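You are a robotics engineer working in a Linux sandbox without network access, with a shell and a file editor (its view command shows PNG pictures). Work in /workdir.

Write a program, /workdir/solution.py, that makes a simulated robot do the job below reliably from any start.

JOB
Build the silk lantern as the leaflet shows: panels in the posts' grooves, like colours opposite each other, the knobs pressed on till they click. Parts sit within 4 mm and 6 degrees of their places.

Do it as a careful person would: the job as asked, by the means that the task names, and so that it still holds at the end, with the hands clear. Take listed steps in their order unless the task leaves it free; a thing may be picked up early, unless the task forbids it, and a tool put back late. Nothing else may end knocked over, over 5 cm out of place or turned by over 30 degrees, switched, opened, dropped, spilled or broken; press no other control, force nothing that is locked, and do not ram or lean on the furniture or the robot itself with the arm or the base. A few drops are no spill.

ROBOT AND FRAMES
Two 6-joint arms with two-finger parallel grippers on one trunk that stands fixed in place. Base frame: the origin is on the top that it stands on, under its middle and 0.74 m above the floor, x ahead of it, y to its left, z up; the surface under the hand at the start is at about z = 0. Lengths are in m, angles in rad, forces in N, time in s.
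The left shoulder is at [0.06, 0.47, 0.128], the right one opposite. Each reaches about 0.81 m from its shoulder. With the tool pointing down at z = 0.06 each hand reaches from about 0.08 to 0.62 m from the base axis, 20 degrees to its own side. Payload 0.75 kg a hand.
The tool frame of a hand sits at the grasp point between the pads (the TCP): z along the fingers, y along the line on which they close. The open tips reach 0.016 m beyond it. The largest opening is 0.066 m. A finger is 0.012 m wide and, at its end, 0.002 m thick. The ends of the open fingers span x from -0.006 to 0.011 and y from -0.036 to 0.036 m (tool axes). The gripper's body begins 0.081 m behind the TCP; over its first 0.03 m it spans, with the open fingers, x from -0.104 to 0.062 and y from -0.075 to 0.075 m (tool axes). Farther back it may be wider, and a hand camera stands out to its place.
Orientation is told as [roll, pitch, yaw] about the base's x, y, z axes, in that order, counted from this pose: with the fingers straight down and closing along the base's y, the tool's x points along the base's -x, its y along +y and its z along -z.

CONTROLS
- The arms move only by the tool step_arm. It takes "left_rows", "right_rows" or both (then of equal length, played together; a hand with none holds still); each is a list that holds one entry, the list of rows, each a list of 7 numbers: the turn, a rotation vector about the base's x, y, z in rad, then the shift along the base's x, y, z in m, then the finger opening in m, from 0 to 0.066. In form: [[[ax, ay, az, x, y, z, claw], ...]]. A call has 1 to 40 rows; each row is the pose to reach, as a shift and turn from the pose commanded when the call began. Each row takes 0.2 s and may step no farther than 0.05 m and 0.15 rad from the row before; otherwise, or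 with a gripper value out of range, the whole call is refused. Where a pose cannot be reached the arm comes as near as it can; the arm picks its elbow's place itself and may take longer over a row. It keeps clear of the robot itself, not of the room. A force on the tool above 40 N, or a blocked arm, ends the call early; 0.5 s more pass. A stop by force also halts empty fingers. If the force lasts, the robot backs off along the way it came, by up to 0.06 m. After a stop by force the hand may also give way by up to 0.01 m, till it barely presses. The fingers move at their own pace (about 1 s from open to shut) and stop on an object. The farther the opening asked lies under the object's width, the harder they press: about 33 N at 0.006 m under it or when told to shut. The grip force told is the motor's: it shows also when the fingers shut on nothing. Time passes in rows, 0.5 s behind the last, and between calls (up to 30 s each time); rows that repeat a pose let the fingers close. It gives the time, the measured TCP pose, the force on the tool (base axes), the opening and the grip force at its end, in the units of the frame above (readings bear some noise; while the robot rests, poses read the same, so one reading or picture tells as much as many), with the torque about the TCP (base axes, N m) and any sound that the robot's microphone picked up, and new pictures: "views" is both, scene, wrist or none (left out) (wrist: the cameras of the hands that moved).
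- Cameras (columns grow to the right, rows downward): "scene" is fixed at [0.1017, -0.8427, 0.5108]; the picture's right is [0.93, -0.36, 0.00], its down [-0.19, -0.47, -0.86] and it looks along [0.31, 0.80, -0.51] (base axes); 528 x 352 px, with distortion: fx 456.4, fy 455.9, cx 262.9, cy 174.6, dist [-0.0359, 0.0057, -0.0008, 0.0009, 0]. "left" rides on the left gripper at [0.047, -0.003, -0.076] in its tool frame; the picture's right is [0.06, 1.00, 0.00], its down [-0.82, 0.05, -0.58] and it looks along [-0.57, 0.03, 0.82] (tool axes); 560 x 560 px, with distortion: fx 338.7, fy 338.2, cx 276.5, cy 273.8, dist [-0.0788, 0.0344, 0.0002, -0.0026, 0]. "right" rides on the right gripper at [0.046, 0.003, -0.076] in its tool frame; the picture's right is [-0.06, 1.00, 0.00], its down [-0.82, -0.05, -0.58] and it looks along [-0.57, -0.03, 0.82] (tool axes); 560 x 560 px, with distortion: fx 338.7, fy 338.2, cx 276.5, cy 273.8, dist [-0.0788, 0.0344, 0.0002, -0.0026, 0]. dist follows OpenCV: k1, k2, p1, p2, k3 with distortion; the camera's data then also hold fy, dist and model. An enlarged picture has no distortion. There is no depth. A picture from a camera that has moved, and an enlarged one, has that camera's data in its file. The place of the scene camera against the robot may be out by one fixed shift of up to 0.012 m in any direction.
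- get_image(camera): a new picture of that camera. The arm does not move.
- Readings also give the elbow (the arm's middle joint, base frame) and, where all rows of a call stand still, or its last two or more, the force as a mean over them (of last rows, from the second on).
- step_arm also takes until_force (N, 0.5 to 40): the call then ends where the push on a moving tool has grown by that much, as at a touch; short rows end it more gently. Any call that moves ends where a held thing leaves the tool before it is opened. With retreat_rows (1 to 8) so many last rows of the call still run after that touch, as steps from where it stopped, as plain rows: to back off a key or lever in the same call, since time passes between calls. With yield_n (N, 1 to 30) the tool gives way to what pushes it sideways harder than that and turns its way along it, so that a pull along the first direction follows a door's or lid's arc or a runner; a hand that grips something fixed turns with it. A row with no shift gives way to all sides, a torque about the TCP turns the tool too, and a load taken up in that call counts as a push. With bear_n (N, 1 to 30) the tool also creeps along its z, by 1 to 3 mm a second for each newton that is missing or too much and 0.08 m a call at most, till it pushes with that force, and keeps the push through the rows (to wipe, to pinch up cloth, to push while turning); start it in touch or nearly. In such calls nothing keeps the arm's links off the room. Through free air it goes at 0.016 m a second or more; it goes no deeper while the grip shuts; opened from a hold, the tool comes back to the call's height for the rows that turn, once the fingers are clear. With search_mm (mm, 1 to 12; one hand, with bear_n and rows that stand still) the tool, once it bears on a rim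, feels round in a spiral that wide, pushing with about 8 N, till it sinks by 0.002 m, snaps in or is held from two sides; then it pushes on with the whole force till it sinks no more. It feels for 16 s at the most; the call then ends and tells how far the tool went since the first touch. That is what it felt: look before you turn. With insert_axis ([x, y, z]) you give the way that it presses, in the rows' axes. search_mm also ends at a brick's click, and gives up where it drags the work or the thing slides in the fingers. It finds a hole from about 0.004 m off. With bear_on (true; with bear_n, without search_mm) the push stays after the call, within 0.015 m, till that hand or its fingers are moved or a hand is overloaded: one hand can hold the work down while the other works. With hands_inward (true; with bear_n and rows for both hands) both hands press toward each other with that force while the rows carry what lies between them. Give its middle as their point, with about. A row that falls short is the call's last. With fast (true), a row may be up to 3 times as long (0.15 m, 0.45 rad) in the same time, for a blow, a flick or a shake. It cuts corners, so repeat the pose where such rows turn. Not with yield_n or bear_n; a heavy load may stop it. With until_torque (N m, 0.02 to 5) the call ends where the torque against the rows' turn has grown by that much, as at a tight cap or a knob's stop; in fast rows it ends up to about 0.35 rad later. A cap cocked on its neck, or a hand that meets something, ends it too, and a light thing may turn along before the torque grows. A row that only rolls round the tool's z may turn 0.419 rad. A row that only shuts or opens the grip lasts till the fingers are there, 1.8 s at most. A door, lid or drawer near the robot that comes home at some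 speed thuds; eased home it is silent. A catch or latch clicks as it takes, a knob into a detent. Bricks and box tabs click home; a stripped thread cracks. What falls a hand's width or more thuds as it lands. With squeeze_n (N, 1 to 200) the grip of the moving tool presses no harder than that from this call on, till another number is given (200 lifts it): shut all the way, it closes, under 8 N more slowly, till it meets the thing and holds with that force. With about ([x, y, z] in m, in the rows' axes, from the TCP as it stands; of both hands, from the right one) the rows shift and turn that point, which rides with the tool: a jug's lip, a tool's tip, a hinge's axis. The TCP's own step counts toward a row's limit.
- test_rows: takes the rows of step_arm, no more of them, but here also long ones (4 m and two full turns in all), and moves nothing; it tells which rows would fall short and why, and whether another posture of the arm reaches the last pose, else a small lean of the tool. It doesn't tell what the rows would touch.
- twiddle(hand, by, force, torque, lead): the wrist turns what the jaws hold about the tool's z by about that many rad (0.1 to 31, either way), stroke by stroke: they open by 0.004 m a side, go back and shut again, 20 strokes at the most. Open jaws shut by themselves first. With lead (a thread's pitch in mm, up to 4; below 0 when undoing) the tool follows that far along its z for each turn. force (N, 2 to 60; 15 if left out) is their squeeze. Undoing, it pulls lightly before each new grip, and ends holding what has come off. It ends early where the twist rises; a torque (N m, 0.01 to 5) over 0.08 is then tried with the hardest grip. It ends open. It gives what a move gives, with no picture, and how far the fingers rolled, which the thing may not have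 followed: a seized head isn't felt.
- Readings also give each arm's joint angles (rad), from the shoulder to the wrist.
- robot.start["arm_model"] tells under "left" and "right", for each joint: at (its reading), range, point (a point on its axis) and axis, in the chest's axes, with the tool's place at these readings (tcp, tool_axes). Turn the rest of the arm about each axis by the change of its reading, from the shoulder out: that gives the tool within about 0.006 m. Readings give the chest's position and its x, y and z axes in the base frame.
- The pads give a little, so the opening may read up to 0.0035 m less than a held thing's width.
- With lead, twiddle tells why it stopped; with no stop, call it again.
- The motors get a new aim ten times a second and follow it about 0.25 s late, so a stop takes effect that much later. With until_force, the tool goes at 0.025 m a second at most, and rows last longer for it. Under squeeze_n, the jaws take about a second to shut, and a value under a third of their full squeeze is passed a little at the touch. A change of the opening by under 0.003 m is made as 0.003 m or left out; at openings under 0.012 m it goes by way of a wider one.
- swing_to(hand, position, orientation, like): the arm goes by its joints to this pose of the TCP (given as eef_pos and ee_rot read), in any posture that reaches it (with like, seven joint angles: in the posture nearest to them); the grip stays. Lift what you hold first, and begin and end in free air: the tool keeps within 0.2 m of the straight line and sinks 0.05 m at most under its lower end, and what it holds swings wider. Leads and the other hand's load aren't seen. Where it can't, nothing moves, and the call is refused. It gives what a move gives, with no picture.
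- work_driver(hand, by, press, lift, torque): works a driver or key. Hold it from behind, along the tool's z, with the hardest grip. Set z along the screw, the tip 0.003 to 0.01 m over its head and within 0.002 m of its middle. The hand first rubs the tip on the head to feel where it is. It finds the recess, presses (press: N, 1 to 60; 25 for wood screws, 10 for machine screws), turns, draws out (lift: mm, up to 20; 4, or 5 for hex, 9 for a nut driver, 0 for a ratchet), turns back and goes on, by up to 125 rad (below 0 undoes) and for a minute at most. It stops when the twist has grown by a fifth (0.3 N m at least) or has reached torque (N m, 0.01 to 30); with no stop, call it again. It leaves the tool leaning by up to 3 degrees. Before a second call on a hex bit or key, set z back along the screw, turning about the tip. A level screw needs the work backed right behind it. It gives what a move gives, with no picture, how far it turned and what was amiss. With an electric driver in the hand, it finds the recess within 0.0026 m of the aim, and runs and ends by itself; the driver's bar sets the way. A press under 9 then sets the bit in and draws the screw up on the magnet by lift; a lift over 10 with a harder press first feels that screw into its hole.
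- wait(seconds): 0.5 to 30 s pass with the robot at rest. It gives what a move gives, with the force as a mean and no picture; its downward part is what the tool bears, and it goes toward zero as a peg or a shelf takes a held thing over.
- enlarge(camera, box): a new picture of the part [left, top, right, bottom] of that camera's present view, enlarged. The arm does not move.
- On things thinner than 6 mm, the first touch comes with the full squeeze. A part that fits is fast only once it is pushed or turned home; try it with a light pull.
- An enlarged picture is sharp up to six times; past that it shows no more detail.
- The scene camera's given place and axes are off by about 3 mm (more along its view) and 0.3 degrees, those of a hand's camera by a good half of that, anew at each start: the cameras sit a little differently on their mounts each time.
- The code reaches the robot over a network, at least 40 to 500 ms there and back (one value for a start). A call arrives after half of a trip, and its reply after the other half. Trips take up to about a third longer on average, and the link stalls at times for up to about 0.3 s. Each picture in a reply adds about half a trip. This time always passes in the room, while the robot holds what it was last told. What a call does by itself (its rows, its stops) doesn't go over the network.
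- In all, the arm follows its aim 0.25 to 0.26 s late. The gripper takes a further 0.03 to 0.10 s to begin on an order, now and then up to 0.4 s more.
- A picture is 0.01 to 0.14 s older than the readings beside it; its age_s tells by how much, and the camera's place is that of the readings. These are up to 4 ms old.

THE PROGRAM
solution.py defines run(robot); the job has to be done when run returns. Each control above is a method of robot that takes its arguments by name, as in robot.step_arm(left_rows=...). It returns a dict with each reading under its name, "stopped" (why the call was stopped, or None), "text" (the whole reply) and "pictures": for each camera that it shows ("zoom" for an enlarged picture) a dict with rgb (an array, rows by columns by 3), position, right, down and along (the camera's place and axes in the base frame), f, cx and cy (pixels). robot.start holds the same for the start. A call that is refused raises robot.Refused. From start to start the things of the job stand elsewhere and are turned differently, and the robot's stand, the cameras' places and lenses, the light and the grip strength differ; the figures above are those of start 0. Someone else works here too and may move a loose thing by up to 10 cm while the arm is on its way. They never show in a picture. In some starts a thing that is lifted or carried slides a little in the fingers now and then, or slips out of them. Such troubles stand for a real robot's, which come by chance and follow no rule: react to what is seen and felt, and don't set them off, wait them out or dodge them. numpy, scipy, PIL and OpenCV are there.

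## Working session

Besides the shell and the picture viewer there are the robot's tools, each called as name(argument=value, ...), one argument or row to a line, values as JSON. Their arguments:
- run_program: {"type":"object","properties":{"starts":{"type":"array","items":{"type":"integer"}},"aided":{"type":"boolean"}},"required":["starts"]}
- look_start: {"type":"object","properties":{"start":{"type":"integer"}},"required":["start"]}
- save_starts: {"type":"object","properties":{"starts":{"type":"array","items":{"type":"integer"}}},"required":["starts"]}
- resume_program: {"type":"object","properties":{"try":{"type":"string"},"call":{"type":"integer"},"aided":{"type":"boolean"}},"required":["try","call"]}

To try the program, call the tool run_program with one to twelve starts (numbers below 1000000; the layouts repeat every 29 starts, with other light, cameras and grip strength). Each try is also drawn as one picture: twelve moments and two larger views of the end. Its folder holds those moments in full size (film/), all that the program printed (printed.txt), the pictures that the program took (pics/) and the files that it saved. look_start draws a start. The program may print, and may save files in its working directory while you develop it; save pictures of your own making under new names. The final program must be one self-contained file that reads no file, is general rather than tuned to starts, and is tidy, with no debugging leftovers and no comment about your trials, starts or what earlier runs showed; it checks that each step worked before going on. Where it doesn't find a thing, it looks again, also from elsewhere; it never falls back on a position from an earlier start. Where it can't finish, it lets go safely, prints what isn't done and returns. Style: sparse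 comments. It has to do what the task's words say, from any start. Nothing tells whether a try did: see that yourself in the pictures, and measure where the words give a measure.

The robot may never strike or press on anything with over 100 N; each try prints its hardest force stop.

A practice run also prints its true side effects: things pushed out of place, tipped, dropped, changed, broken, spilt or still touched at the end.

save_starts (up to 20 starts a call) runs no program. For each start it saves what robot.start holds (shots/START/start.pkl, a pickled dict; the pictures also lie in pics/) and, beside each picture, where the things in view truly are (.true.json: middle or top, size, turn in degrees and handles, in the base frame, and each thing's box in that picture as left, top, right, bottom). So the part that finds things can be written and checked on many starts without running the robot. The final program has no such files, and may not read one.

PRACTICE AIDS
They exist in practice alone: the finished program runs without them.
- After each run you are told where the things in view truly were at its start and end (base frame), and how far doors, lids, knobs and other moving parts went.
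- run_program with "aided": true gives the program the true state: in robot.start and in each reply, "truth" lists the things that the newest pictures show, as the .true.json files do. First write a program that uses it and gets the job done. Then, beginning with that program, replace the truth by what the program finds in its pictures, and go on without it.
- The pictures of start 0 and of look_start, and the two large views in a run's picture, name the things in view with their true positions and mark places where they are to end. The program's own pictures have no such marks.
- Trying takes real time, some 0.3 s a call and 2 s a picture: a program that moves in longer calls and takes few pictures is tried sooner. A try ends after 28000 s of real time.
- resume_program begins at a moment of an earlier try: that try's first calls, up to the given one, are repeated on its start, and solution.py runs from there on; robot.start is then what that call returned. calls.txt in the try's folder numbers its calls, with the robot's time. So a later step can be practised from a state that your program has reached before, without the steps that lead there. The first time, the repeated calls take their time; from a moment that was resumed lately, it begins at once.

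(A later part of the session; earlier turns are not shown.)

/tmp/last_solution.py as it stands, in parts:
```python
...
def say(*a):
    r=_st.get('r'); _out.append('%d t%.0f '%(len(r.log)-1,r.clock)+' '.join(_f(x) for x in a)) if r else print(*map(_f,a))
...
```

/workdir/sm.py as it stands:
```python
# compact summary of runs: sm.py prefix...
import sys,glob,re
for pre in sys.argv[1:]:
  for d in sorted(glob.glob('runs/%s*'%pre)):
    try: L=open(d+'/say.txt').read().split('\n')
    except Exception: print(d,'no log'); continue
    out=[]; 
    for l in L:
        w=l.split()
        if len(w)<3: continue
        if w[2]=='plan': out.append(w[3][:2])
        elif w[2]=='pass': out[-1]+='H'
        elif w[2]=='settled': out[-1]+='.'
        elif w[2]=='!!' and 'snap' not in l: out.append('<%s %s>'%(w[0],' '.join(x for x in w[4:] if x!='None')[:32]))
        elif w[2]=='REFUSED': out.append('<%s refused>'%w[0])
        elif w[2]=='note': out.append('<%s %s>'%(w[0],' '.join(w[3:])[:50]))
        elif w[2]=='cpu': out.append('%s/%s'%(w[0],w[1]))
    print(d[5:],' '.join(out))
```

run_program(
  starts=[0,1,3,4,5,6,7,8],
)

```text
start 0: the program ran to its end; ended at 713 s after 406 calls; force stops 0; side effects: lantern panel1 is still touched; picture: runs/025_start0/film.png
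truly, at the start (base frame, m): lantern base middle [0.374, -0.209, 0.015], turned 87.0 degrees; battery candle middle [0.228, -0.137, 0.033], turned 66.0 degrees; grooved post middle [0.427, -0.346, 0.088], turned -93.0 degrees; grooved post middle [0.424, -0.406, 0.088], turned -3.0 degrees; grooved post middle [0.483, -0.41, 0.088], turned -93.0 degrees; grooved post middle [0.487, -0.35, 0.088], turned 177.0 degrees; pink silk panel middle [0.394, 0.071, 0.065], turned 12.0 degrees; teal silk panel middle [0.403, 0.031, 0.065], turned 12.0 degrees; pink silk panel middle [0.423, -0.063, 0.065], turned 12.0 degrees; teal silk panel middle [0.412, -0.014, 0.065], turned 12.0 degrees; lantern frame middle [0.194, 0.014, 0.006], turned -13.0 degrees; brass knob middle [0.219, -0.351, 0.013], turned -90.0 degrees; brass knob middle [0.543, -0.378, 0.013], turned 51.0 degrees; brass knob middle [0.501, -0.212, 0.013], turned 52.0 degrees; brass knob middle [0.085, -0.22, 0.013], turned 33.0 degrees; poppy stem middle [0.5, 0.357, 0.075], turned -90.0 degrees
truly, at the end (base frame, m): lantern base middle [0.374, -0.209, 0.015], turned 86.0 degrees; battery candle middle [0.375, -0.208, 0.041], turned 48.0 degrees; grooved post middle [0.324, -0.151, 0.088], turned -93.0 degrees; grooved post middle [0.317, -0.259, 0.088], turned -3.0 degrees; grooved post middle [0.432, -0.158, 0.088], turned 176.0 degrees; grooved post middle [0.425, -0.266, 0.088], turned 86.0 degrees; pink silk panel middle [0.393, 0.074, 0.065], turned 12.0 degrees; teal silk panel middle [0.352, -0.207, 0.236], turned -93.0 degrees; pink silk panel middle [0.371, -0.263, 0.087], turned -4.0 degrees; teal silk panel middle [0.377, -0.154, 0.087], turned -3.0 degrees; lantern frame middle [0.194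, 0.014, 0.006], turned -13.0 degrees; brass knob middle [0.219, -0.351, 0.013], turned -90.0 degrees; brass knob middle [0.543, -0.378, 0.013], turned 51.0 degrees; brass knob middle [0.501, -0.212, 0.013], turned 52.0 degrees; brass knob middle [0.085, -0.22, 0.013], turned 33.0 degrees; leaf collar middle [0.26, 0.435, 0.011], turned -60.0 degrees
Not done: cannot tell how the panel sits in the hand

start 1: the program ran to its end; ended at 1289 s after 711 calls; force stops 0; side effects: lantern panel1 is still touched; picture: runs/025_start1/film.png
truly, at the start (base frame, m): lantern base middle [0.301, -0.208, 0.015], turned -2.0 degrees; battery candle middle [0.157, -0.326, 0.033], turned 5.0 degrees; grooved post middle [0.371, -0.395, 0.088], turned -92.0 degrees; grooved post middle [0.369, -0.455, 0.088], turned -2.0 degrees; grooved post middle [0.429, -0.457, 0.088], turned -92.0 degrees; grooved post middle [0.431, -0.397, 0.088], turned 178.0 degrees; pink silk panel middle [0.491, 0.101, 0.065], turned -7.0 degrees; teal silk panel middle [0.486, 0.059, 0.065], turned -7.0 degrees; pink silk panel middle [0.475, -0.036, 0.065], turned -7.0 degrees; teal silk panel middle [0.481, 0.014, 0.065], turned -7.0 degrees; lantern frame middle [0.235, 0.023, 0.006], turned -75.0 degrees; brass knob middle [0.175, -0.21, 0.013], turned 87.0 degrees; brass knob middle [0.13, -0.228, 0.013], turned 12.0 degrees; brass knob middle [0.498, -0.337, 0.013], turned 56.0 degrees; brass knob middle [0.537, -0.447, 0.013], turned -48.0 degrees; stepped block middle [0.365, 0.55, 0.027], turned -90.0 degrees
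truly, at the end (base frame, m): lantern base middle [0.301, -0.208, 0.015], turned -2.0 degrees; battery candle middle [0.301, -0.207, 0.041], turned -39.0 degrees; grooved post middle [0.249, -0.152, 0.088], turned -92.0 degrees; grooved post middle [0.245, -0.26, 0.088], turned -2.0 degrees; grooved post middle [0.356, -0.155, 0.088], turned 178.0 degrees; grooved post middle [0.353, -0.263, 0.088], turned 88.0 degrees; pink silk panel middle [0.491, 0.101, 0.065], turned -7.0 degrees; teal silk panel middle [0.302, -0.154, 0.225], turned 178.0 degrees; pink silk panel middle [0.247, -0.205, 0.087], turned -91.0 degrees; teal silk panel middle [0.299, -0.262, 0.087], turned 178.0 degrees; lantern frame middle [0.235, 0.023, 0.006], turned -75.0 degrees; brass knob middle [0.175, -0.21, 0.013], turned 87.0 degrees; brass knob middle [0.13, -0.228, 0.013], turned 12.0 degrees; brass knob middle [0.498, -0.337, 0.013], turned 56.0 degrees; brass knob middle [0.537, -0.447, 0.013], turned -48.0 degrees; leaf collar middle [0.26, 0.435, 0.011], turned -60.0 degrees
Not done: the panel does not go in

start 3: the program ran to its end; ended at 622 s after 319 calls; force stops 0; side effects: lantern panel2 is still touched; picture: runs/025_start3/film.png
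truly, at the start (base frame, m): lantern base middle [0.465, -0.208, 0.015], turned -91.0 degrees; battery candle middle [0.638, -0.464, 0.033], turned -34.0 degrees; grooved post middle [0.379, -0.361, 0.088], turned -89.0 degrees; grooved post middle [0.381, -0.421, 0.088], turned 1.0 degrees; grooved post middle [0.441, -0.42, 0.088], turned -89.0 degrees; grooved post middle [0.439, -0.36, 0.088], turned -179.0 degrees; pink silk panel middle [0.453, 0.162, 0.065], turned 5.0 degrees; teal silk panel middle [0.456, 0.121, 0.065], turned 5.0 degrees; pink silk panel middle [0.464, 0.025, 0.065], turned 5.0 degrees; teal silk panel middle [0.46, 0.075, 0.065], turned 5.0 degrees; lantern frame middle [0.2, 0.116, 0.006], turned -136.0 degrees; brass knob middle [0.401, -0.072, 0.013], turned 49.0 degrees; brass knob middle [0.275, -0.353, 0.013], turned -94.0 degrees; brass knob middle [0.497, -0.35, 0.013], turned -42.0 degrees; brass knob middle [0.582, -0.47, 0.013], turned -66.0 degrees; panel holder middle [0.458, 0.096, 0.014], turned -85.0 degrees
truly, at the end (base frame, m): lantern base middle [0.465, -0.208, 0.015], turned -91.0 degrees; battery candle middle [0.466, -0.208, 0.041], turned 48.0 degrees; grooved post middle [0.412, -0.153, 0.088], turned -91.0 degrees; grooved post middle [0.41, -0.261, 0.088], turned -1.0 degrees; grooved post middle [0.518, -0.262, 0.088], turned 89.0 degrees; grooved post middle [0.52, -0.155, 0.088], turned 179.0 degrees; teal silk panel middle [0.456, 0.121, 0.065], turned 5.0 degrees; pink silk panel middle [0.441, -0.238, 0.212], turned -91.0 degrees; teal silk panel middle [0.46, 0.075, 0.065], turned 5.0 degrees; lantern frame middle [0.2, 0.116, 0.006], turned -136.0 degrees; brass knob middle [0.401, -0.072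, 0.013], turned 49.0 degrees; brass knob middle [0.275, -0.353, 0.013], turned -94.0 degrees; brass knob middle [0.497, -0.35, 0.013], turned -42.0 degrees; brass knob middle [0.582, -0.47, 0.013], turned -66.0 degrees; leaf collar middle [0.26, 0.435, 0.011], turned -60.0 degrees; lantern leaflet middle [0.664, -0.186, 0.133], turned -92.0 degrees
Not done: cannot tell how the panel sits in the hand

start 4: the simulator could not run this start; take another

start 5: the program ran to its end; ended at 1620 s after 975 calls; force stops 0; side effects: none; picture: runs/025_start5/film.png
truly, at the start (base frame, m): lantern base middle [0.377, -0.15, 0.015], turned -85.0 degrees; battery candle middle [0.261, -0.44, 0.033], turned -174.0 degrees; grooved post middle [0.414, -0.449, 0.088], turned -73.0 degrees; grooved post middle [0.432, -0.507, 0.088], turned 17.0 degrees; grooved post middle [0.489, -0.489, 0.088], turned -73.0 degrees; grooved post middle [0.471, -0.431, 0.088], turned -163.0 degrees; pink silk panel middle [0.427, 0.169, 0.065], turned 6.0 degrees; teal silk panel middle [0.432, 0.128, 0.065], turned 6.0 degrees; pink silk panel middle [0.442, 0.032, 0.065], turned 6.0 degrees; teal silk panel middle [0.437, 0.082, 0.065], turned 6.0 degrees; lantern frame middle [0.17, 0.042, 0.006], turned -112.0 degrees; brass knob middle [0.492, -0.09, 0.013], turned 130.0 degrees; brass knob middle [0.491, -0.277, 0.013], turned -89.0 degrees; brass knob middle [0.227, -0.2, 0.013], turned 3.0 degrees; brass knob middle [0.264, -0.304, 0.013], turned 112.0 degrees; stepped block middle [0.365, 0.55, 0.027], turned -90.0 degrees
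truly, at the end (base frame, m): lantern base middle [0.377, -0.15, 0.015], turned -85.0 degrees; battery candle middle [0.377, -0.15, 0.041], turned -131.0 degrees; grooved post middle [0.328, -0.209, 0.088], turned 5.0 degrees; grooved post middle [0.436, -0.199, 0.088], turned 96.0 degrees; grooved post middle [0.425, -0.091, 0.088], turned -175.0 degrees; grooved post middle [0.318, -0.101, 0.088], turned -85.0 degrees; pink silk panel middle [0.43, -0.145, 0.087], turned -85.0 degrees; teal silk panel middle [0.371, -0.096, 0.087], turned -174.0 degrees; pink silk panel middle [0.381, -0.204, 0.087], turned -175.0 degrees; teal silk panel middle [0.322, -0.155, 0.087], turned -84.0 degrees; lantern frame middle [0.376, -0.151, 0.151], turned -175.0 degrees; brass knob middle [0.436, -0.199, 0.17], turned -144.0 degrees; brass knob middle [0.318, -0.101, 0.17], turned -127.0 degrees; brass knob middle [0.328, -0.209, 0.17], turned 151.0 degrees; lantern leaflet middle [0.648, -0.206, 0.133], turned -90.0 degrees; leaf collar middle [0.26, 0.435, 0.011], turned -60.0 degrees
Not done: cannot get the knob

start 6: the program ran to its end; ended at 361 s after 175 calls; force stops 0; side effects: none; picture: runs/025_start6/film.png
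truly, at the start (base frame, m): lantern base middle [0.273, -0.135, 0.015], turned 92.0 degrees; battery candle middle [0.284, -0.498, 0.033], turned -82.0 degrees; grooved post middle [0.388, -0.396, 0.088], turned -120.0 degrees; grooved post middle [0.357, -0.448, 0.088], turned -30.0 degrees; grooved post middle [0.409, -0.478, 0.088], turned -120.0 degrees; grooved post middle [0.439, -0.426, 0.088], turned 150.0 degrees; pink silk panel middle [0.438, 0.064, 0.065], turned 18.0 degrees; teal silk panel middle [0.451, 0.025, 0.065], turned 18.0 degrees; pink silk panel middle [0.481, -0.067, 0.065], turned 18.0 degrees; teal silk panel middle [0.465, -0.019, 0.065], turned 18.0 degrees; lantern frame middle [0.258, 0.098, 0.006], turned 76.0 degrees; brass knob middle [0.345, -0.248, 0.013], turned -33.0 degrees; brass knob middle [0.297, -0.358, 0.013], turned 83.0 degrees; brass knob middle [0.552, -0.462, 0.013], turned -126.0 degrees; brass knob middle [0.459, -0.338, 0.013], turned 101.0 degrees; poppy stem middle [0.5, 0.357, 0.075], turned -90.0 degrees
truly, at the end (base frame, m): lantern base middle [0.273, -0.135, 0.015], turned 92.0 degrees; battery candle middle [0.274, -0.135, 0.041], turned -6.0 degrees; grooved post middle [0.218, -0.082, 0.088], turned -88.0 degrees; grooved post middle [0.329, -0.187, 0.088], turned 91.0 degrees; grooved post middle [0.221, -0.19, 0.088], turned 1.0 degrees; grooved post middle [0.444, -0.418, 0.088], turned 150.0 degrees; pink silk panel middle [0.438, 0.064, 0.065], turned 18.0 degrees; teal silk panel middle [0.451, 0.025, 0.065], turned 18.0 degrees; pink silk panel middle [0.481, -0.067, 0.065], turned 18.0 degrees; teal silk panel middle [0.465, -0.019, 0.065], turned 18.0 degrees; lantern frame middle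 [0.258, 0.098, 0.006], turned 76.0 degrees; brass knob middle [0.345, -0.248, 0.013], turned -33.0 degrees; brass knob middle [0.297, -0.358, 0.013], turned 83.0 degrees; brass knob middle [0.552, -0.462, 0.013], turned -126.0 degrees; brass knob middle [0.459, -0.338, 0.013], turned 101.0 degrees; post holder middle [0.398, -0.437, 0.014], turned -120.0 degrees
Not done: the post slipped out

start 7: the simulator could not run this start; take another

start 8: the simulator could not run this start; take another
```

```bash
cd /workdir; python sm.py 025; cat a4.txt | tr '\n' ';'
```

```text
025_start0 ca. po. po... po. po. pa. pa. paH 406/t711
025_start1 ca. po. po. po.. po... paH. paH. paH. 711/t1289
025_start3 ca. po. po.. po.. po. paH <300 OUT OF REACH> 319/t619
runs/025_start4 no log
025_start5 ca. po. po. po. po. paH. paH. paH. paH.... fr. kn. kn. kn. 975/t1620
025_start6 ca. po. po. po. po <175 stopped in row 1 (right hand): t> 175/t361
runs/025_start7 no log
runs/025_start8 no log
0 D0 D-8 H-8/55 H-8/55 1s;1 H-8/55 H-8/55 H-8/55 H0/55 1s;2 D0 D-8 H0/65 H0/65 1s;3 H0/65 H-8/55 H-8/55 XX 1s;4 H-8/45 H-8/55 H0/55 H-8/55 2s;5 H0/65 H-8/55 H-8/55 H-8/55 2s;6 D-8 D-15 XX H-8/55 1s;7 D-8 H0/65 H0/65 H0/55 1s;8 D0 D0 H8/-78 H0/65 1s;9 D-15 H0/65 H0/65 H0/65 1s;10 D0 H-8/55 H-8/55 H0/65 1s;11 D0 D-8 H-8/55 H-8/55 1s;12 H-8/45 H-8/45 H-8/55 H-8/55 2s;13 H0/65 H-8/55 H8/-78 H-8/55 2s;14 H0/65 H0/65 H0/65 H0/65 2s;15 D-15 H-8/55 H-8/55 H-8/55 1s;16 H-8/55 H-8/55 H-8/55 H0/65 2s;17 H-8/55 H0/55 H-8/55 H-8/45 2s;18 H-8/55 H0/55 H-8/55 H-8/55 2s;19 D-8 H0/65 H0/65 H-8/55 1s;20 D-8 H-8/55 H-8/55 H-8/55 2s;21 H0/55 H0/55 H0/65 H0/65 2s;22 H-8/55 H-8/55 H-8/55 H-8/55 2s;23 H0/65 H0/65 H0/65 XX 1s;24 H-8/55 H-8/55 H-8/55 H0/65 2s;25 H-8/55 H-8/55 H8/-78 H0/65 2s;26 D0 H-8/55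 H-8/55 H-8/55 1s;27 H0/55 H0/55 H0/55 H0/65 2s;28 H0/65 H0/65 H0/65 XX 4s;
```

```bash
cd /workdir; cat > sl.sh <<'E'
# usage: sl.sh dir from to [exclude] : say lines between two calls
awk -v a=$2 -v b=$3 '$1>=a && $1<=b' runs/$1/say.txt | grep -v -E "${4:-track base|zoom}" | cut -d' ' -f1,3- | sed 's/\.\([0-9]\)[0-9]/.\1/g; s/-0\.0/0/g; s/0\.0/0/g; s/  */ /g; s/[][]//g' | cut -c1-120
E
echo == 0; sh sl.sh 025_start0 352 406 'track base|zoom|sight'; echo == 3; sh sl.sh 025_start3 272 319 'track base|zoom'; echo == 6; sh sl.sh 025_start6 165 175;  echo == 1; sh sl.sh 025_start1 385 500 'track|zoom|sight' | head -40
```

```text
== 0
353 track panel 0.8 132 0.8 2872
355 track panel 0.8 158 0.9 4279
359 grip panel 3.4 0.3 -0.7 -0.4 0.9
364 track panel 0.8 115 0.9 2051
366 track panel 0.8 152 0.9 3307
369 grip panel 3.4 0.6 0.6 0.4 1.5
376 gauge 1.2 -1.1 1.9 1.4
381 gauge 2.2 0 0.7 1.7 1.4 1.3
386 gauge -2.1 0 0 1.7 1.3 1.2
391 gauge 0.8 0 0 2.1 1.4 1.2
396 gauge 1.1 0.7 0 1.8 1.3 1.3
401 gauge -2.0 0 0 1.7 1.3 1.2
406 gauge 0 -0.7 0 1.9 1.3 1.3
406 cpu 146.4
== 3
273 gauge 0 0 0 2.0 1.3 1.2
273 sight 0.2 -0.2 0.3 0.7 0.3 -2.5
277 gauge 7.6 0 1.8 1.3
277 sight 0.2 -5.4 0.3 0.7 0.3 -4.5
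283 gauge 4.7 -1.5 1.8 1.3
285 sight 0.3 -8.5 0.2 -0.7 0.2 -5.5
289 gauge 4.1 0.1 1.8 1.3
289 sight 0.3 -11.4 0.2 -0.3 0.2 -6.8
294 gauge 6.3 0 -15.1 1.7 1.3 0.4
294 sight 0.5 -18.0 0.6 -1.0 0 -5.6
299 gauge 2.6 -0.8 -1.7 1.6 1.4 0.7
299 sight 0.5 -18.9 0.5 -1.2 0 -7.4
300 !! step_arm None None OUT OF REACH
304 gauge 8.0 -0.1 0.3 1.6 1.3 0.7
304 sight 0.6 -21.3 0.3 0.8 0 -14.0
309 gauge 4.5 0.8 4.8 1.7 1.2 0.7
309 sight 0.5 -21.3 0.4 3.7 0 -19.6
314 gauge 3.5 -0.7 5.0 1.8 1.1 0.7
314 sight 0.7 -20.9 0 4.3 0.1 -23.7
319 gauge 0.7 0.1 4.0 1.6 1.0 0.8
319 sight 0.5 -20.4 0.5 4.9 0 -25.2
319 cpu 129.9
== 6
165 track post 0.9 76 0.9 4782
165 seated post 1.8 0 0 -0.1 0 0 -0.2
165 plan post 0 0 -1.0
167 track post 0.9 101 0.7 4187
169 track post 0.9 140 0.7 7298
173 grip post 19.2 0.2 -0.5 0.3 1.1
175 !! step_arm stopped in row 1 (right hand): the held thing left the tool; the commanded pose is now the measured one 
175 cpu 100.9
== 1
387 inspect -0.1 -0.2 0.2 0.1 0.1 0.1 0 -0.3 0 -0.5 -0.4 -0.4
388 plan panel 0 0 -1.0
388 pass 0.2 0 0.1 -0.9 0 -0.4 0 0 0 0 0 -1.0 0 0 0.1
396 grip panel 3.4 0.9 0.6 -0.9 0.7
406 grip panel 3.4 0.3 -0.3 -0.2 -0.6
413 gauge -0.1 -0.8 1.7 1.4
418 gauge -0.1 0 -0.6 2.1 1.4 1.3
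423 gauge 0 0 0 2.2 1.4 1.3
427 gauge 5.3 0 1.9 1.4
435 gauge -9.7 -1.7 1.7 1.4
441 gauge 0.3 -0.1 2.2 1.4
446 gauge 0.3 -0.1 3.1 2.1 1.4 1.3
451 gauge 0 0 0 2.1 1.4 1.2
455 gauge 0 0 2.1 1.4
462 gauge 5.3 0 1.7 1.4
468 gauge -5.0 -0.1 1.9 1.4
473 gauge 0.1 0 -0.8 2.0 1.4 1.3
478 gauge 0 0 0 2.2 1.4 1.3
482 gauge 0 0 2.1 1.4
488 gauge 0.1 0 1.8 1.4
494 gauge 4.3 0 1.9 1.4
500 gauge -4.2 -0.1 2.1 1.4
```

```bash
cd /workdir && wc -l src/*.py && cat src/p1_core.py
```

```text
  348 src/p1_core.py
  543 src/p2_vision.py
  306 src/p3_arm.py
  209 src/p4_scene.py
  169 src/p5_grasps.py
  286 src/p6_job.py
 1861 total
"""Builds the silk lantern: candle, posts, panels, frame, knobs.

Every part is tracked by fitting its model to the edges in the hand cameras' pictures. The same
filter learns how far the arms are from their readings. Each part is steered home by sight.
"""
import contextlib
import itertools

import cv2
import numpy as np
from scipy.spatial import ConvexHull
from scipy.spatial.transform import Rotation

MM = 0.001
DEG = np.pi / 180
X, Y, Z = np.eye(3)
TOOL_DOWN = np.diag([-1.0, 1.0, -1.0])
RNG = np.random.default_rng(0)


class Trouble(Exception):
    """A step did not work."""


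# ---------------------------------------------------------------- poses

def rot_x(a):
    c, s = np.cos(a), np.sin(a)
    return np.array([[1.0, 0, 0], [0, c, -s], [0, s, c]])


def rot_y(a):
    c, s = np.cos(a), np.sin(a)
    return np.array([[c, 0, s], [0, 1.0, 0], [-s, 0, c]])


def rot_z(a):
    c, s = np.cos(a), np.sin(a)
    return np.array([[c, -s, 0], [s, c, 0], [0, 0, 1.0]])


def rot_of(vector):
    return cv2.Rodrigues(np.array(vector, float))[0]


def turn_of(R):
    return Rotation.from_matrix(R[:3, :3]).as_rotvec()


def pose(p=(0, 0, 0), R=None):
    T = np.eye(4)
    T[:3, 3] = p
    if R is not None:
        T[:3, :3] = R
    return T


def inv(T):
    return pose(-T[:3, 3] @ T[:3, :3], T[:3, :3].T)


def apply(T, points):
    return np.asarray(points, float) @ T[:3, :3].T + T[:3, 3]


def shifted(T, by):
    return pose(T[:3, 3] + by, T[:3, :3])


def skew(v):
    return np.array([[0, -v[2], v[1]], [v[2], 0, -v[0]], [-v[1], v[0], 0]])


def adjoint(T):
    A = np.zeros((6, 6))
    A[:3, :3] = A[3:, 3:] = T[:3, :3]
    A[3:, :3] = skew(T[:3, 3]) @ T[:3, :3]
    return A


def norm(v):
    return np.linalg.norm(v, axis=-1)


def unit(v):
    v = np.asarray(v, float)
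    return v / (norm(v)[..., None] + 1e-12)


def yaw_of(T):
    return np.arctan2(T[1, 0], T[0, 0])


def tilt_of(T):
    return np.arccos(np.clip(T[2, 2], -1, 1))


def blend(A, B, t):
    return pose(A[:3, 3] + t * (B[:3, 3] - A[:3, 3]), rot_of(t * turn_of(B[:3, :3] @ A[:3, :3].T)) @ A[:3, :3])


def spread(turn_deg, shift_mm):
    return np.r_[np.broadcast_to(turn_deg, 3) * DEG, np.broadcast_to(shift_mm, 3) * MM]


# ---------------------------------------------------------------- kinematics

class Chain:
    """A six-joint arm with a spherical wrist; all links point up at zero."""

    def __init__(self, start, side):
        model = start['arm_model'][side]
        points = np.array(model['point'])
        self.shoulder = points[1] + np.round(start['chest position'], 3)
        self.upper, self.fore = norm(points[3] - points[1]), norm(points[5] - points[3])
        self.hand = round(norm(model['tcp'] - points[5]), 3)
        outward = np.cross(model['axis'][1], Z) @ (points[3] - points[1])
        self.bend = np.arctan2(outward, points[3, 2] - points[1, 2]) - model['at'][1]
        self.low, self.high = np.array(model['range'])[[0, 1, 3, 4, 5, 6]].T.copy()
        self.low[2] = self.bend + 0.26
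        self.low[4] = 0.22

    def links(self, q):
        """The tool's pose, the joints' axes and a point on each."""
        A = rot_z(q[0])
        B = A @ rot_y(q[1] + q[2])
        C = B @ rot_z(q[3])
        R = C @ rot_y(q[4]) @ rot_z(q[5])
        lean = q[1] + self.bend
        elbow = self.shoulder + self.upper * (A[:, 0] * np.sin(lean) + Z * np.cos(lean))
        wrist = elbow + self.fore * B[:, 2]
        axes = np.array([Z, A[:, 1], A[:, 1], B[:, 2], C[:, 1], R[:, 2]])
        points = np.array([self.shoulder, self.shoulder, elbow, wrist, wrist, wrist])
        return pose(wrist + self.hand * R[:, 2], R), axes, points

    def forward(self, q):
        return self.links(q)[0]

    def solve(self, T, margin=None):
        """Joint angles for a tool pose; with a margin, None unless they are that far inside their ranges."""
        w = T[:3, 3] - self.hand * T[:3, 2] - self.shoulder
        c = (w @ w - self.upper ** 2 - self.fore ** 2) / (2 * self.upper * self.fore)
        b = np.arccos(np.clip(c, -1, 1))
        lean = np.arctan2(np.hypot(w[0], w[1]), w[2]) - np.arctan2(self.fore * np.sin(b), self.upper + self.fore * np.cos(b))
        waist = np.arctan2(w[1], w[0])
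        M = (rot_z(waist) @ rot_y(lean + b)).T @ T[:3, :3]
        q = np.array([waist, lean - self.bend, b + self.bend, np.arctan2(M[1, 2], M[0, 2]),
                      np.arccos(np.clip(M[2, 2], -1, 1)), np.arctan2(M[2, 1], -M[2, 0])])
        return q if margin is None or self.room(q) >= margin else None

    def room(self, q):
        return min((q - self.low).min(), (self.high - q).min())


# ---------------------------------------------------------------- shapes

TABLE, WOOD, BRASS, WAX, FLAME, PINK, TEAL, BLACK, PINE, SILK = range(10)
SIDES = 12
PITCH = 54 * MM
CORNERS = [np.array([sx * PITCH, sy * PITCH, 0]) for sx, sy in ((-1, -1), (1, -1), (1, 1), (-1, 1))]
BASE_TOP = 30 * MM
SOCKET_FLOOR = 8 * MM
POST_WOOD = 137 * MM
POST_TIP = 159 * MM
PANEL_W, PANEL_H = 96 * MM, 114 * MM
FRAME_H = 12 * MM
STAND_FLOOR = 8 * MM
STAND_TOP = 28 * MM


class Shape:
    """Convex solids, plus the edges and round outlines that show in a picture. Given in mm."""

    def __init__(self):
        self.planes, self.stuff, self.cloud, self.edges, self.rounds = [], [], [], [], []

    def solid(self, points, stuff):
        points = np.array(points, float) * MM
        planes = np.unique(ConvexHull(points).equations.round(7), axis=0)
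        self.planes.append(np.resize(planes, (SIDES + 2, 4)))
        self.stuff.append(stuff)
        self.cloud.append(points)
        on = np.abs(points @ planes[:, :3].T + planes[:, 3]) < 1e-5
        for i, j in itertools.combinations(range(len(points)), 2):
            if (on[i] & on[j]).sum() >= 2:
                count = min(12, int(norm(points[i] - points[j]) / 0.012))
                self.cloud.append(np.linspace(points[i], points[j], count + 2)[1:-1])

    def edge(self, a, b, slack=0.15, dark=(0, 0, 0), border=False):
        """dark points to the darker side; a border counts only where two materials meet."""
        self.edges.append(np.r_[np.array(a) * MM, np.array(b) * MM, dark, slack * MM, border, 1])

    def loop(self, points, slack=0.15, hole=False, border=False):
        points = np.array(points, float)
        for a, b in zip(points, np.roll(points, -1, 0)):
            self.edge(a, b, slack, unit(points.mean(0) - (a + b) / 2) * hole, border)
            self.edges[-1][-1] = max(1, len(points) / 4) if hole else 1

    def box(self, low, high, stuff, edges=True):
        points = np.array(list(itertools.product(*zip(low, high))), float)
        self.solid(points, stuff)
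        for a, b in itertools.combinations(points, 2):
            if edges and (a != b).sum() == 1:
                self.edge(a, b)

    def turned(self, profile, stuff, slack=0.15, solid=None):
        self.rounds.append((np.concatenate([ring(r, z, 40) for r, z in profile]) * MM, slack * MM))
        r, low, high = solid or (max(r for r, _ in profile), profile[0][1], profile[-1][1])
        self.solid(np.r_[ring(r, low, SIDES), ring(r, high, SIDES)], stuff)

    def done(self):
        self.planes, self.stuff = np.array(self.planes), np.array(self.stuff)
        self.edges = np.array(self.edges).reshape(-1, 12)
        self.cloud = np.concatenate(self.cloud)
        self.middle = (self.cloud.min(0) + self.cloud.max(0)) / 2
        self.radius = norm(self.cloud - self.middle).max()
        return self

    def distance(self, points):
        out = points @ self.planes[..., :3].reshape(-1, 3).T + self.planes[..., 3].ravel()
        return out.reshape(*points.shape[:-1], len(self.planes), -1).max(-1).min(-1)


def compound(parts):
    """One shape made of (shape, pose) parts."""
    s = Shape()
    for shape, T in parts:
        s.planes += list(shape.planes @ inv(T))
        s.stuff += list(shape.stuff)
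        s.cloud.append(apply(T, shape.cloud))
        e = shape.edges
        s.edges += list(np.c_[apply(T, e[:, :3]), apply(T, e[:, 3:6]), e[:, 6:9] @ T[:3, :3].T, e[:, 9:]])
        s.rounds += [(apply(T, points), slack) for points, slack in shape.rounds]
    return s.done()


def ring(r, z, n, at=(0, 0)):
    a = np.arange(n) * 2 * np.pi / n
    return np.c_[at[0] + r * np.cos(a), at[1] + r * np.sin(a), np.full(n, z)]


def square(half, z, at=(0, 0)):
    return np.array([[at[0] + sx * half, at[1] + sy * half, z] for sx, sy in ((-1, -1), (1, -1), (1, 1), (-1, 1))])


def base_shape():
    s = Shape()
    s.box((-78, -78, 0), (78, 78, 30), WOOD)
    for c in CORNERS:
        s.loop(square(10.6, 29.6, c / MM), 0.4, hole=True)
    s.loop(ring(19.8, 29.6, 16), 0.5, hole=True)
    return s.done()


def groove_edges(s, R):
    def at(*p):
        return R @ p
    for y in (-3.2, 3.2):
        s.edge(at(10, y, 137), at(5, y, 137), 0.1)
        s.edge(at(10, y, 137), at(10, y, 20), 0.15, dark=at(0, -np.sign(y), 0))
    s.edge(at(5, -3.2, 137), at(5, 3.2, 137), 0.1)


def post_shape(grooves=(0, 1)):
    """The grooves face +x and +y."""
    s = Shape()
    s.box((-10, -10, 0), (10, 10, 137), WOOD, edges=False)
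    s.loop(square(10, 0), hole=-1)
    for k in range(4):
        R = rot_z(k * np.pi / 2)
        s.edge(R @ (10, 10, 0), R @ (10, 10, 137))
        for y in (-1, 1):
            s.edge(R @ (10, 10 * y, 137), R @ (10, 3.2 * y, 137), 0.1)
        if k in grooves:
            groove_edges(s, R)
    s.turned([(3.5, 137), (3.5, 155), (1.2, 159)], BRASS, 0.1, solid=(3.5, 137, 157))
    return s.done()


def panel_shape(colour):
    s = Shape()
    for low, high in (((-48, 0), (-39, 114)), ((39, 0), (48, 114)), ((-39, 0), (39, 9)), ((-39, 105), (39, 114))):
        s.box((low[0], -2.5, low[1]), (high[0], 2.5, high[1]), WOOD, edges=False)
    s.box((-39, -0.5, 9), (39, 0.5, 105), colour, edges=False)
    outline = [(-48, 0), (48, 0), (48, 114), (-48, 114)]
    for x, z in outline:
        s.edge((x, -2.5, z), (x, 2.5, z), 0.1)
    for y in (-1, 1):
        s.loop([(x, 2.5 * y, z) for x, z in outline])
        for depth in (2.5, 0.5):
            s.loop([(x, depth * y, z) for x, z in ((-39, 9), (39, 9), (39, 105), (-39, 105))], 0.25, border=True)
    return s.done()


def frame_shape():
    s = Shape()
    for k in range(4):
        s.solid(np.array(list(itertools.product((-68, 68), (40, 68), (0, 12)))) @ rot_z(k * np.pi / 2), WOOD)
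    for half in (40, 68):
        s.loop(square(half, 0), 0.2)
        s.loop(square(half, 12))
    for a, b in zip(square(68, 0), square(68, 12)):
        s.edge(a, b)
    for c in CORNERS:
        s.loop(ring(4.2, 12, 8, c / MM), 0.2, hole=True)
    return s.done()


def candle_shape():
    s = Shape()
    s.turned([(19, 0), (19, 45)], WAX, 0.2)
    s.loop(ring(19, 45, 24), 0.2)
    s.turned([(1.5, 45), (4.3, 52), (3.5, 57), (0.6, 65)], FLAME, 0.4, solid=(3.5, 45, 61))
    return s.done()


def knob_shape():
    s = Shape()
    s.turned([(8.3, 0), (8.3, 12)], BRASS, 0.2)
    s.turned([(8.6, 12), (10.6, 15), (11, 18.5), (9.8, 22), (6, 24.3), (1, 25)], BRASS, 0.25, solid=(10, 13.5, 23))
    return s.done()


def plain_shape(low, high, stuff, edges=False):
    s = Shape()
    s.box(low, high, stuff, edges)
    return s.done()


def finger_shape(sign):
    """The inner face of the tip lies at y = 0."""
    def slab(z, x0, x1, inner, outer):
        return [(x, y * sign, z) for x in (x0, x1) for y in (inner, outer)]
    s = Shape()
    s.solid(slab(16, -2.5, 7.5, 0, 2) + slab(-50, -20.7, 16, 4.9, 42), BLACK)
    s.solid(slab(-50, -20.7, 16, 4.9, 42) + slab(-81, -24, 22, 7, 42), BLACK)
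    s.edge((7.5, 0, 16), (-2.5, 0, 16), 0.3)
    s.edge((-2.5, 0, 16), (-15.3, 3.4 * sign, -30.3), 0.3)
    s.edge((7.5, 2 * sign, 16), (10, 14 * sign, -3.8), 0.5)
    return s.done()


def palm_shape():
    s = Shape()
    for low, high in (((-45, -75, -125), (62, 75, -81)), ((-112, -30, -160), (-45, 30, -85)),
                      ((28, -22, -81), (64, 22, -66)), ((-42, -45, -235), (42, 45, -125))):
        s.box(low, high, BLACK, edges=False)
    return s.done()
```

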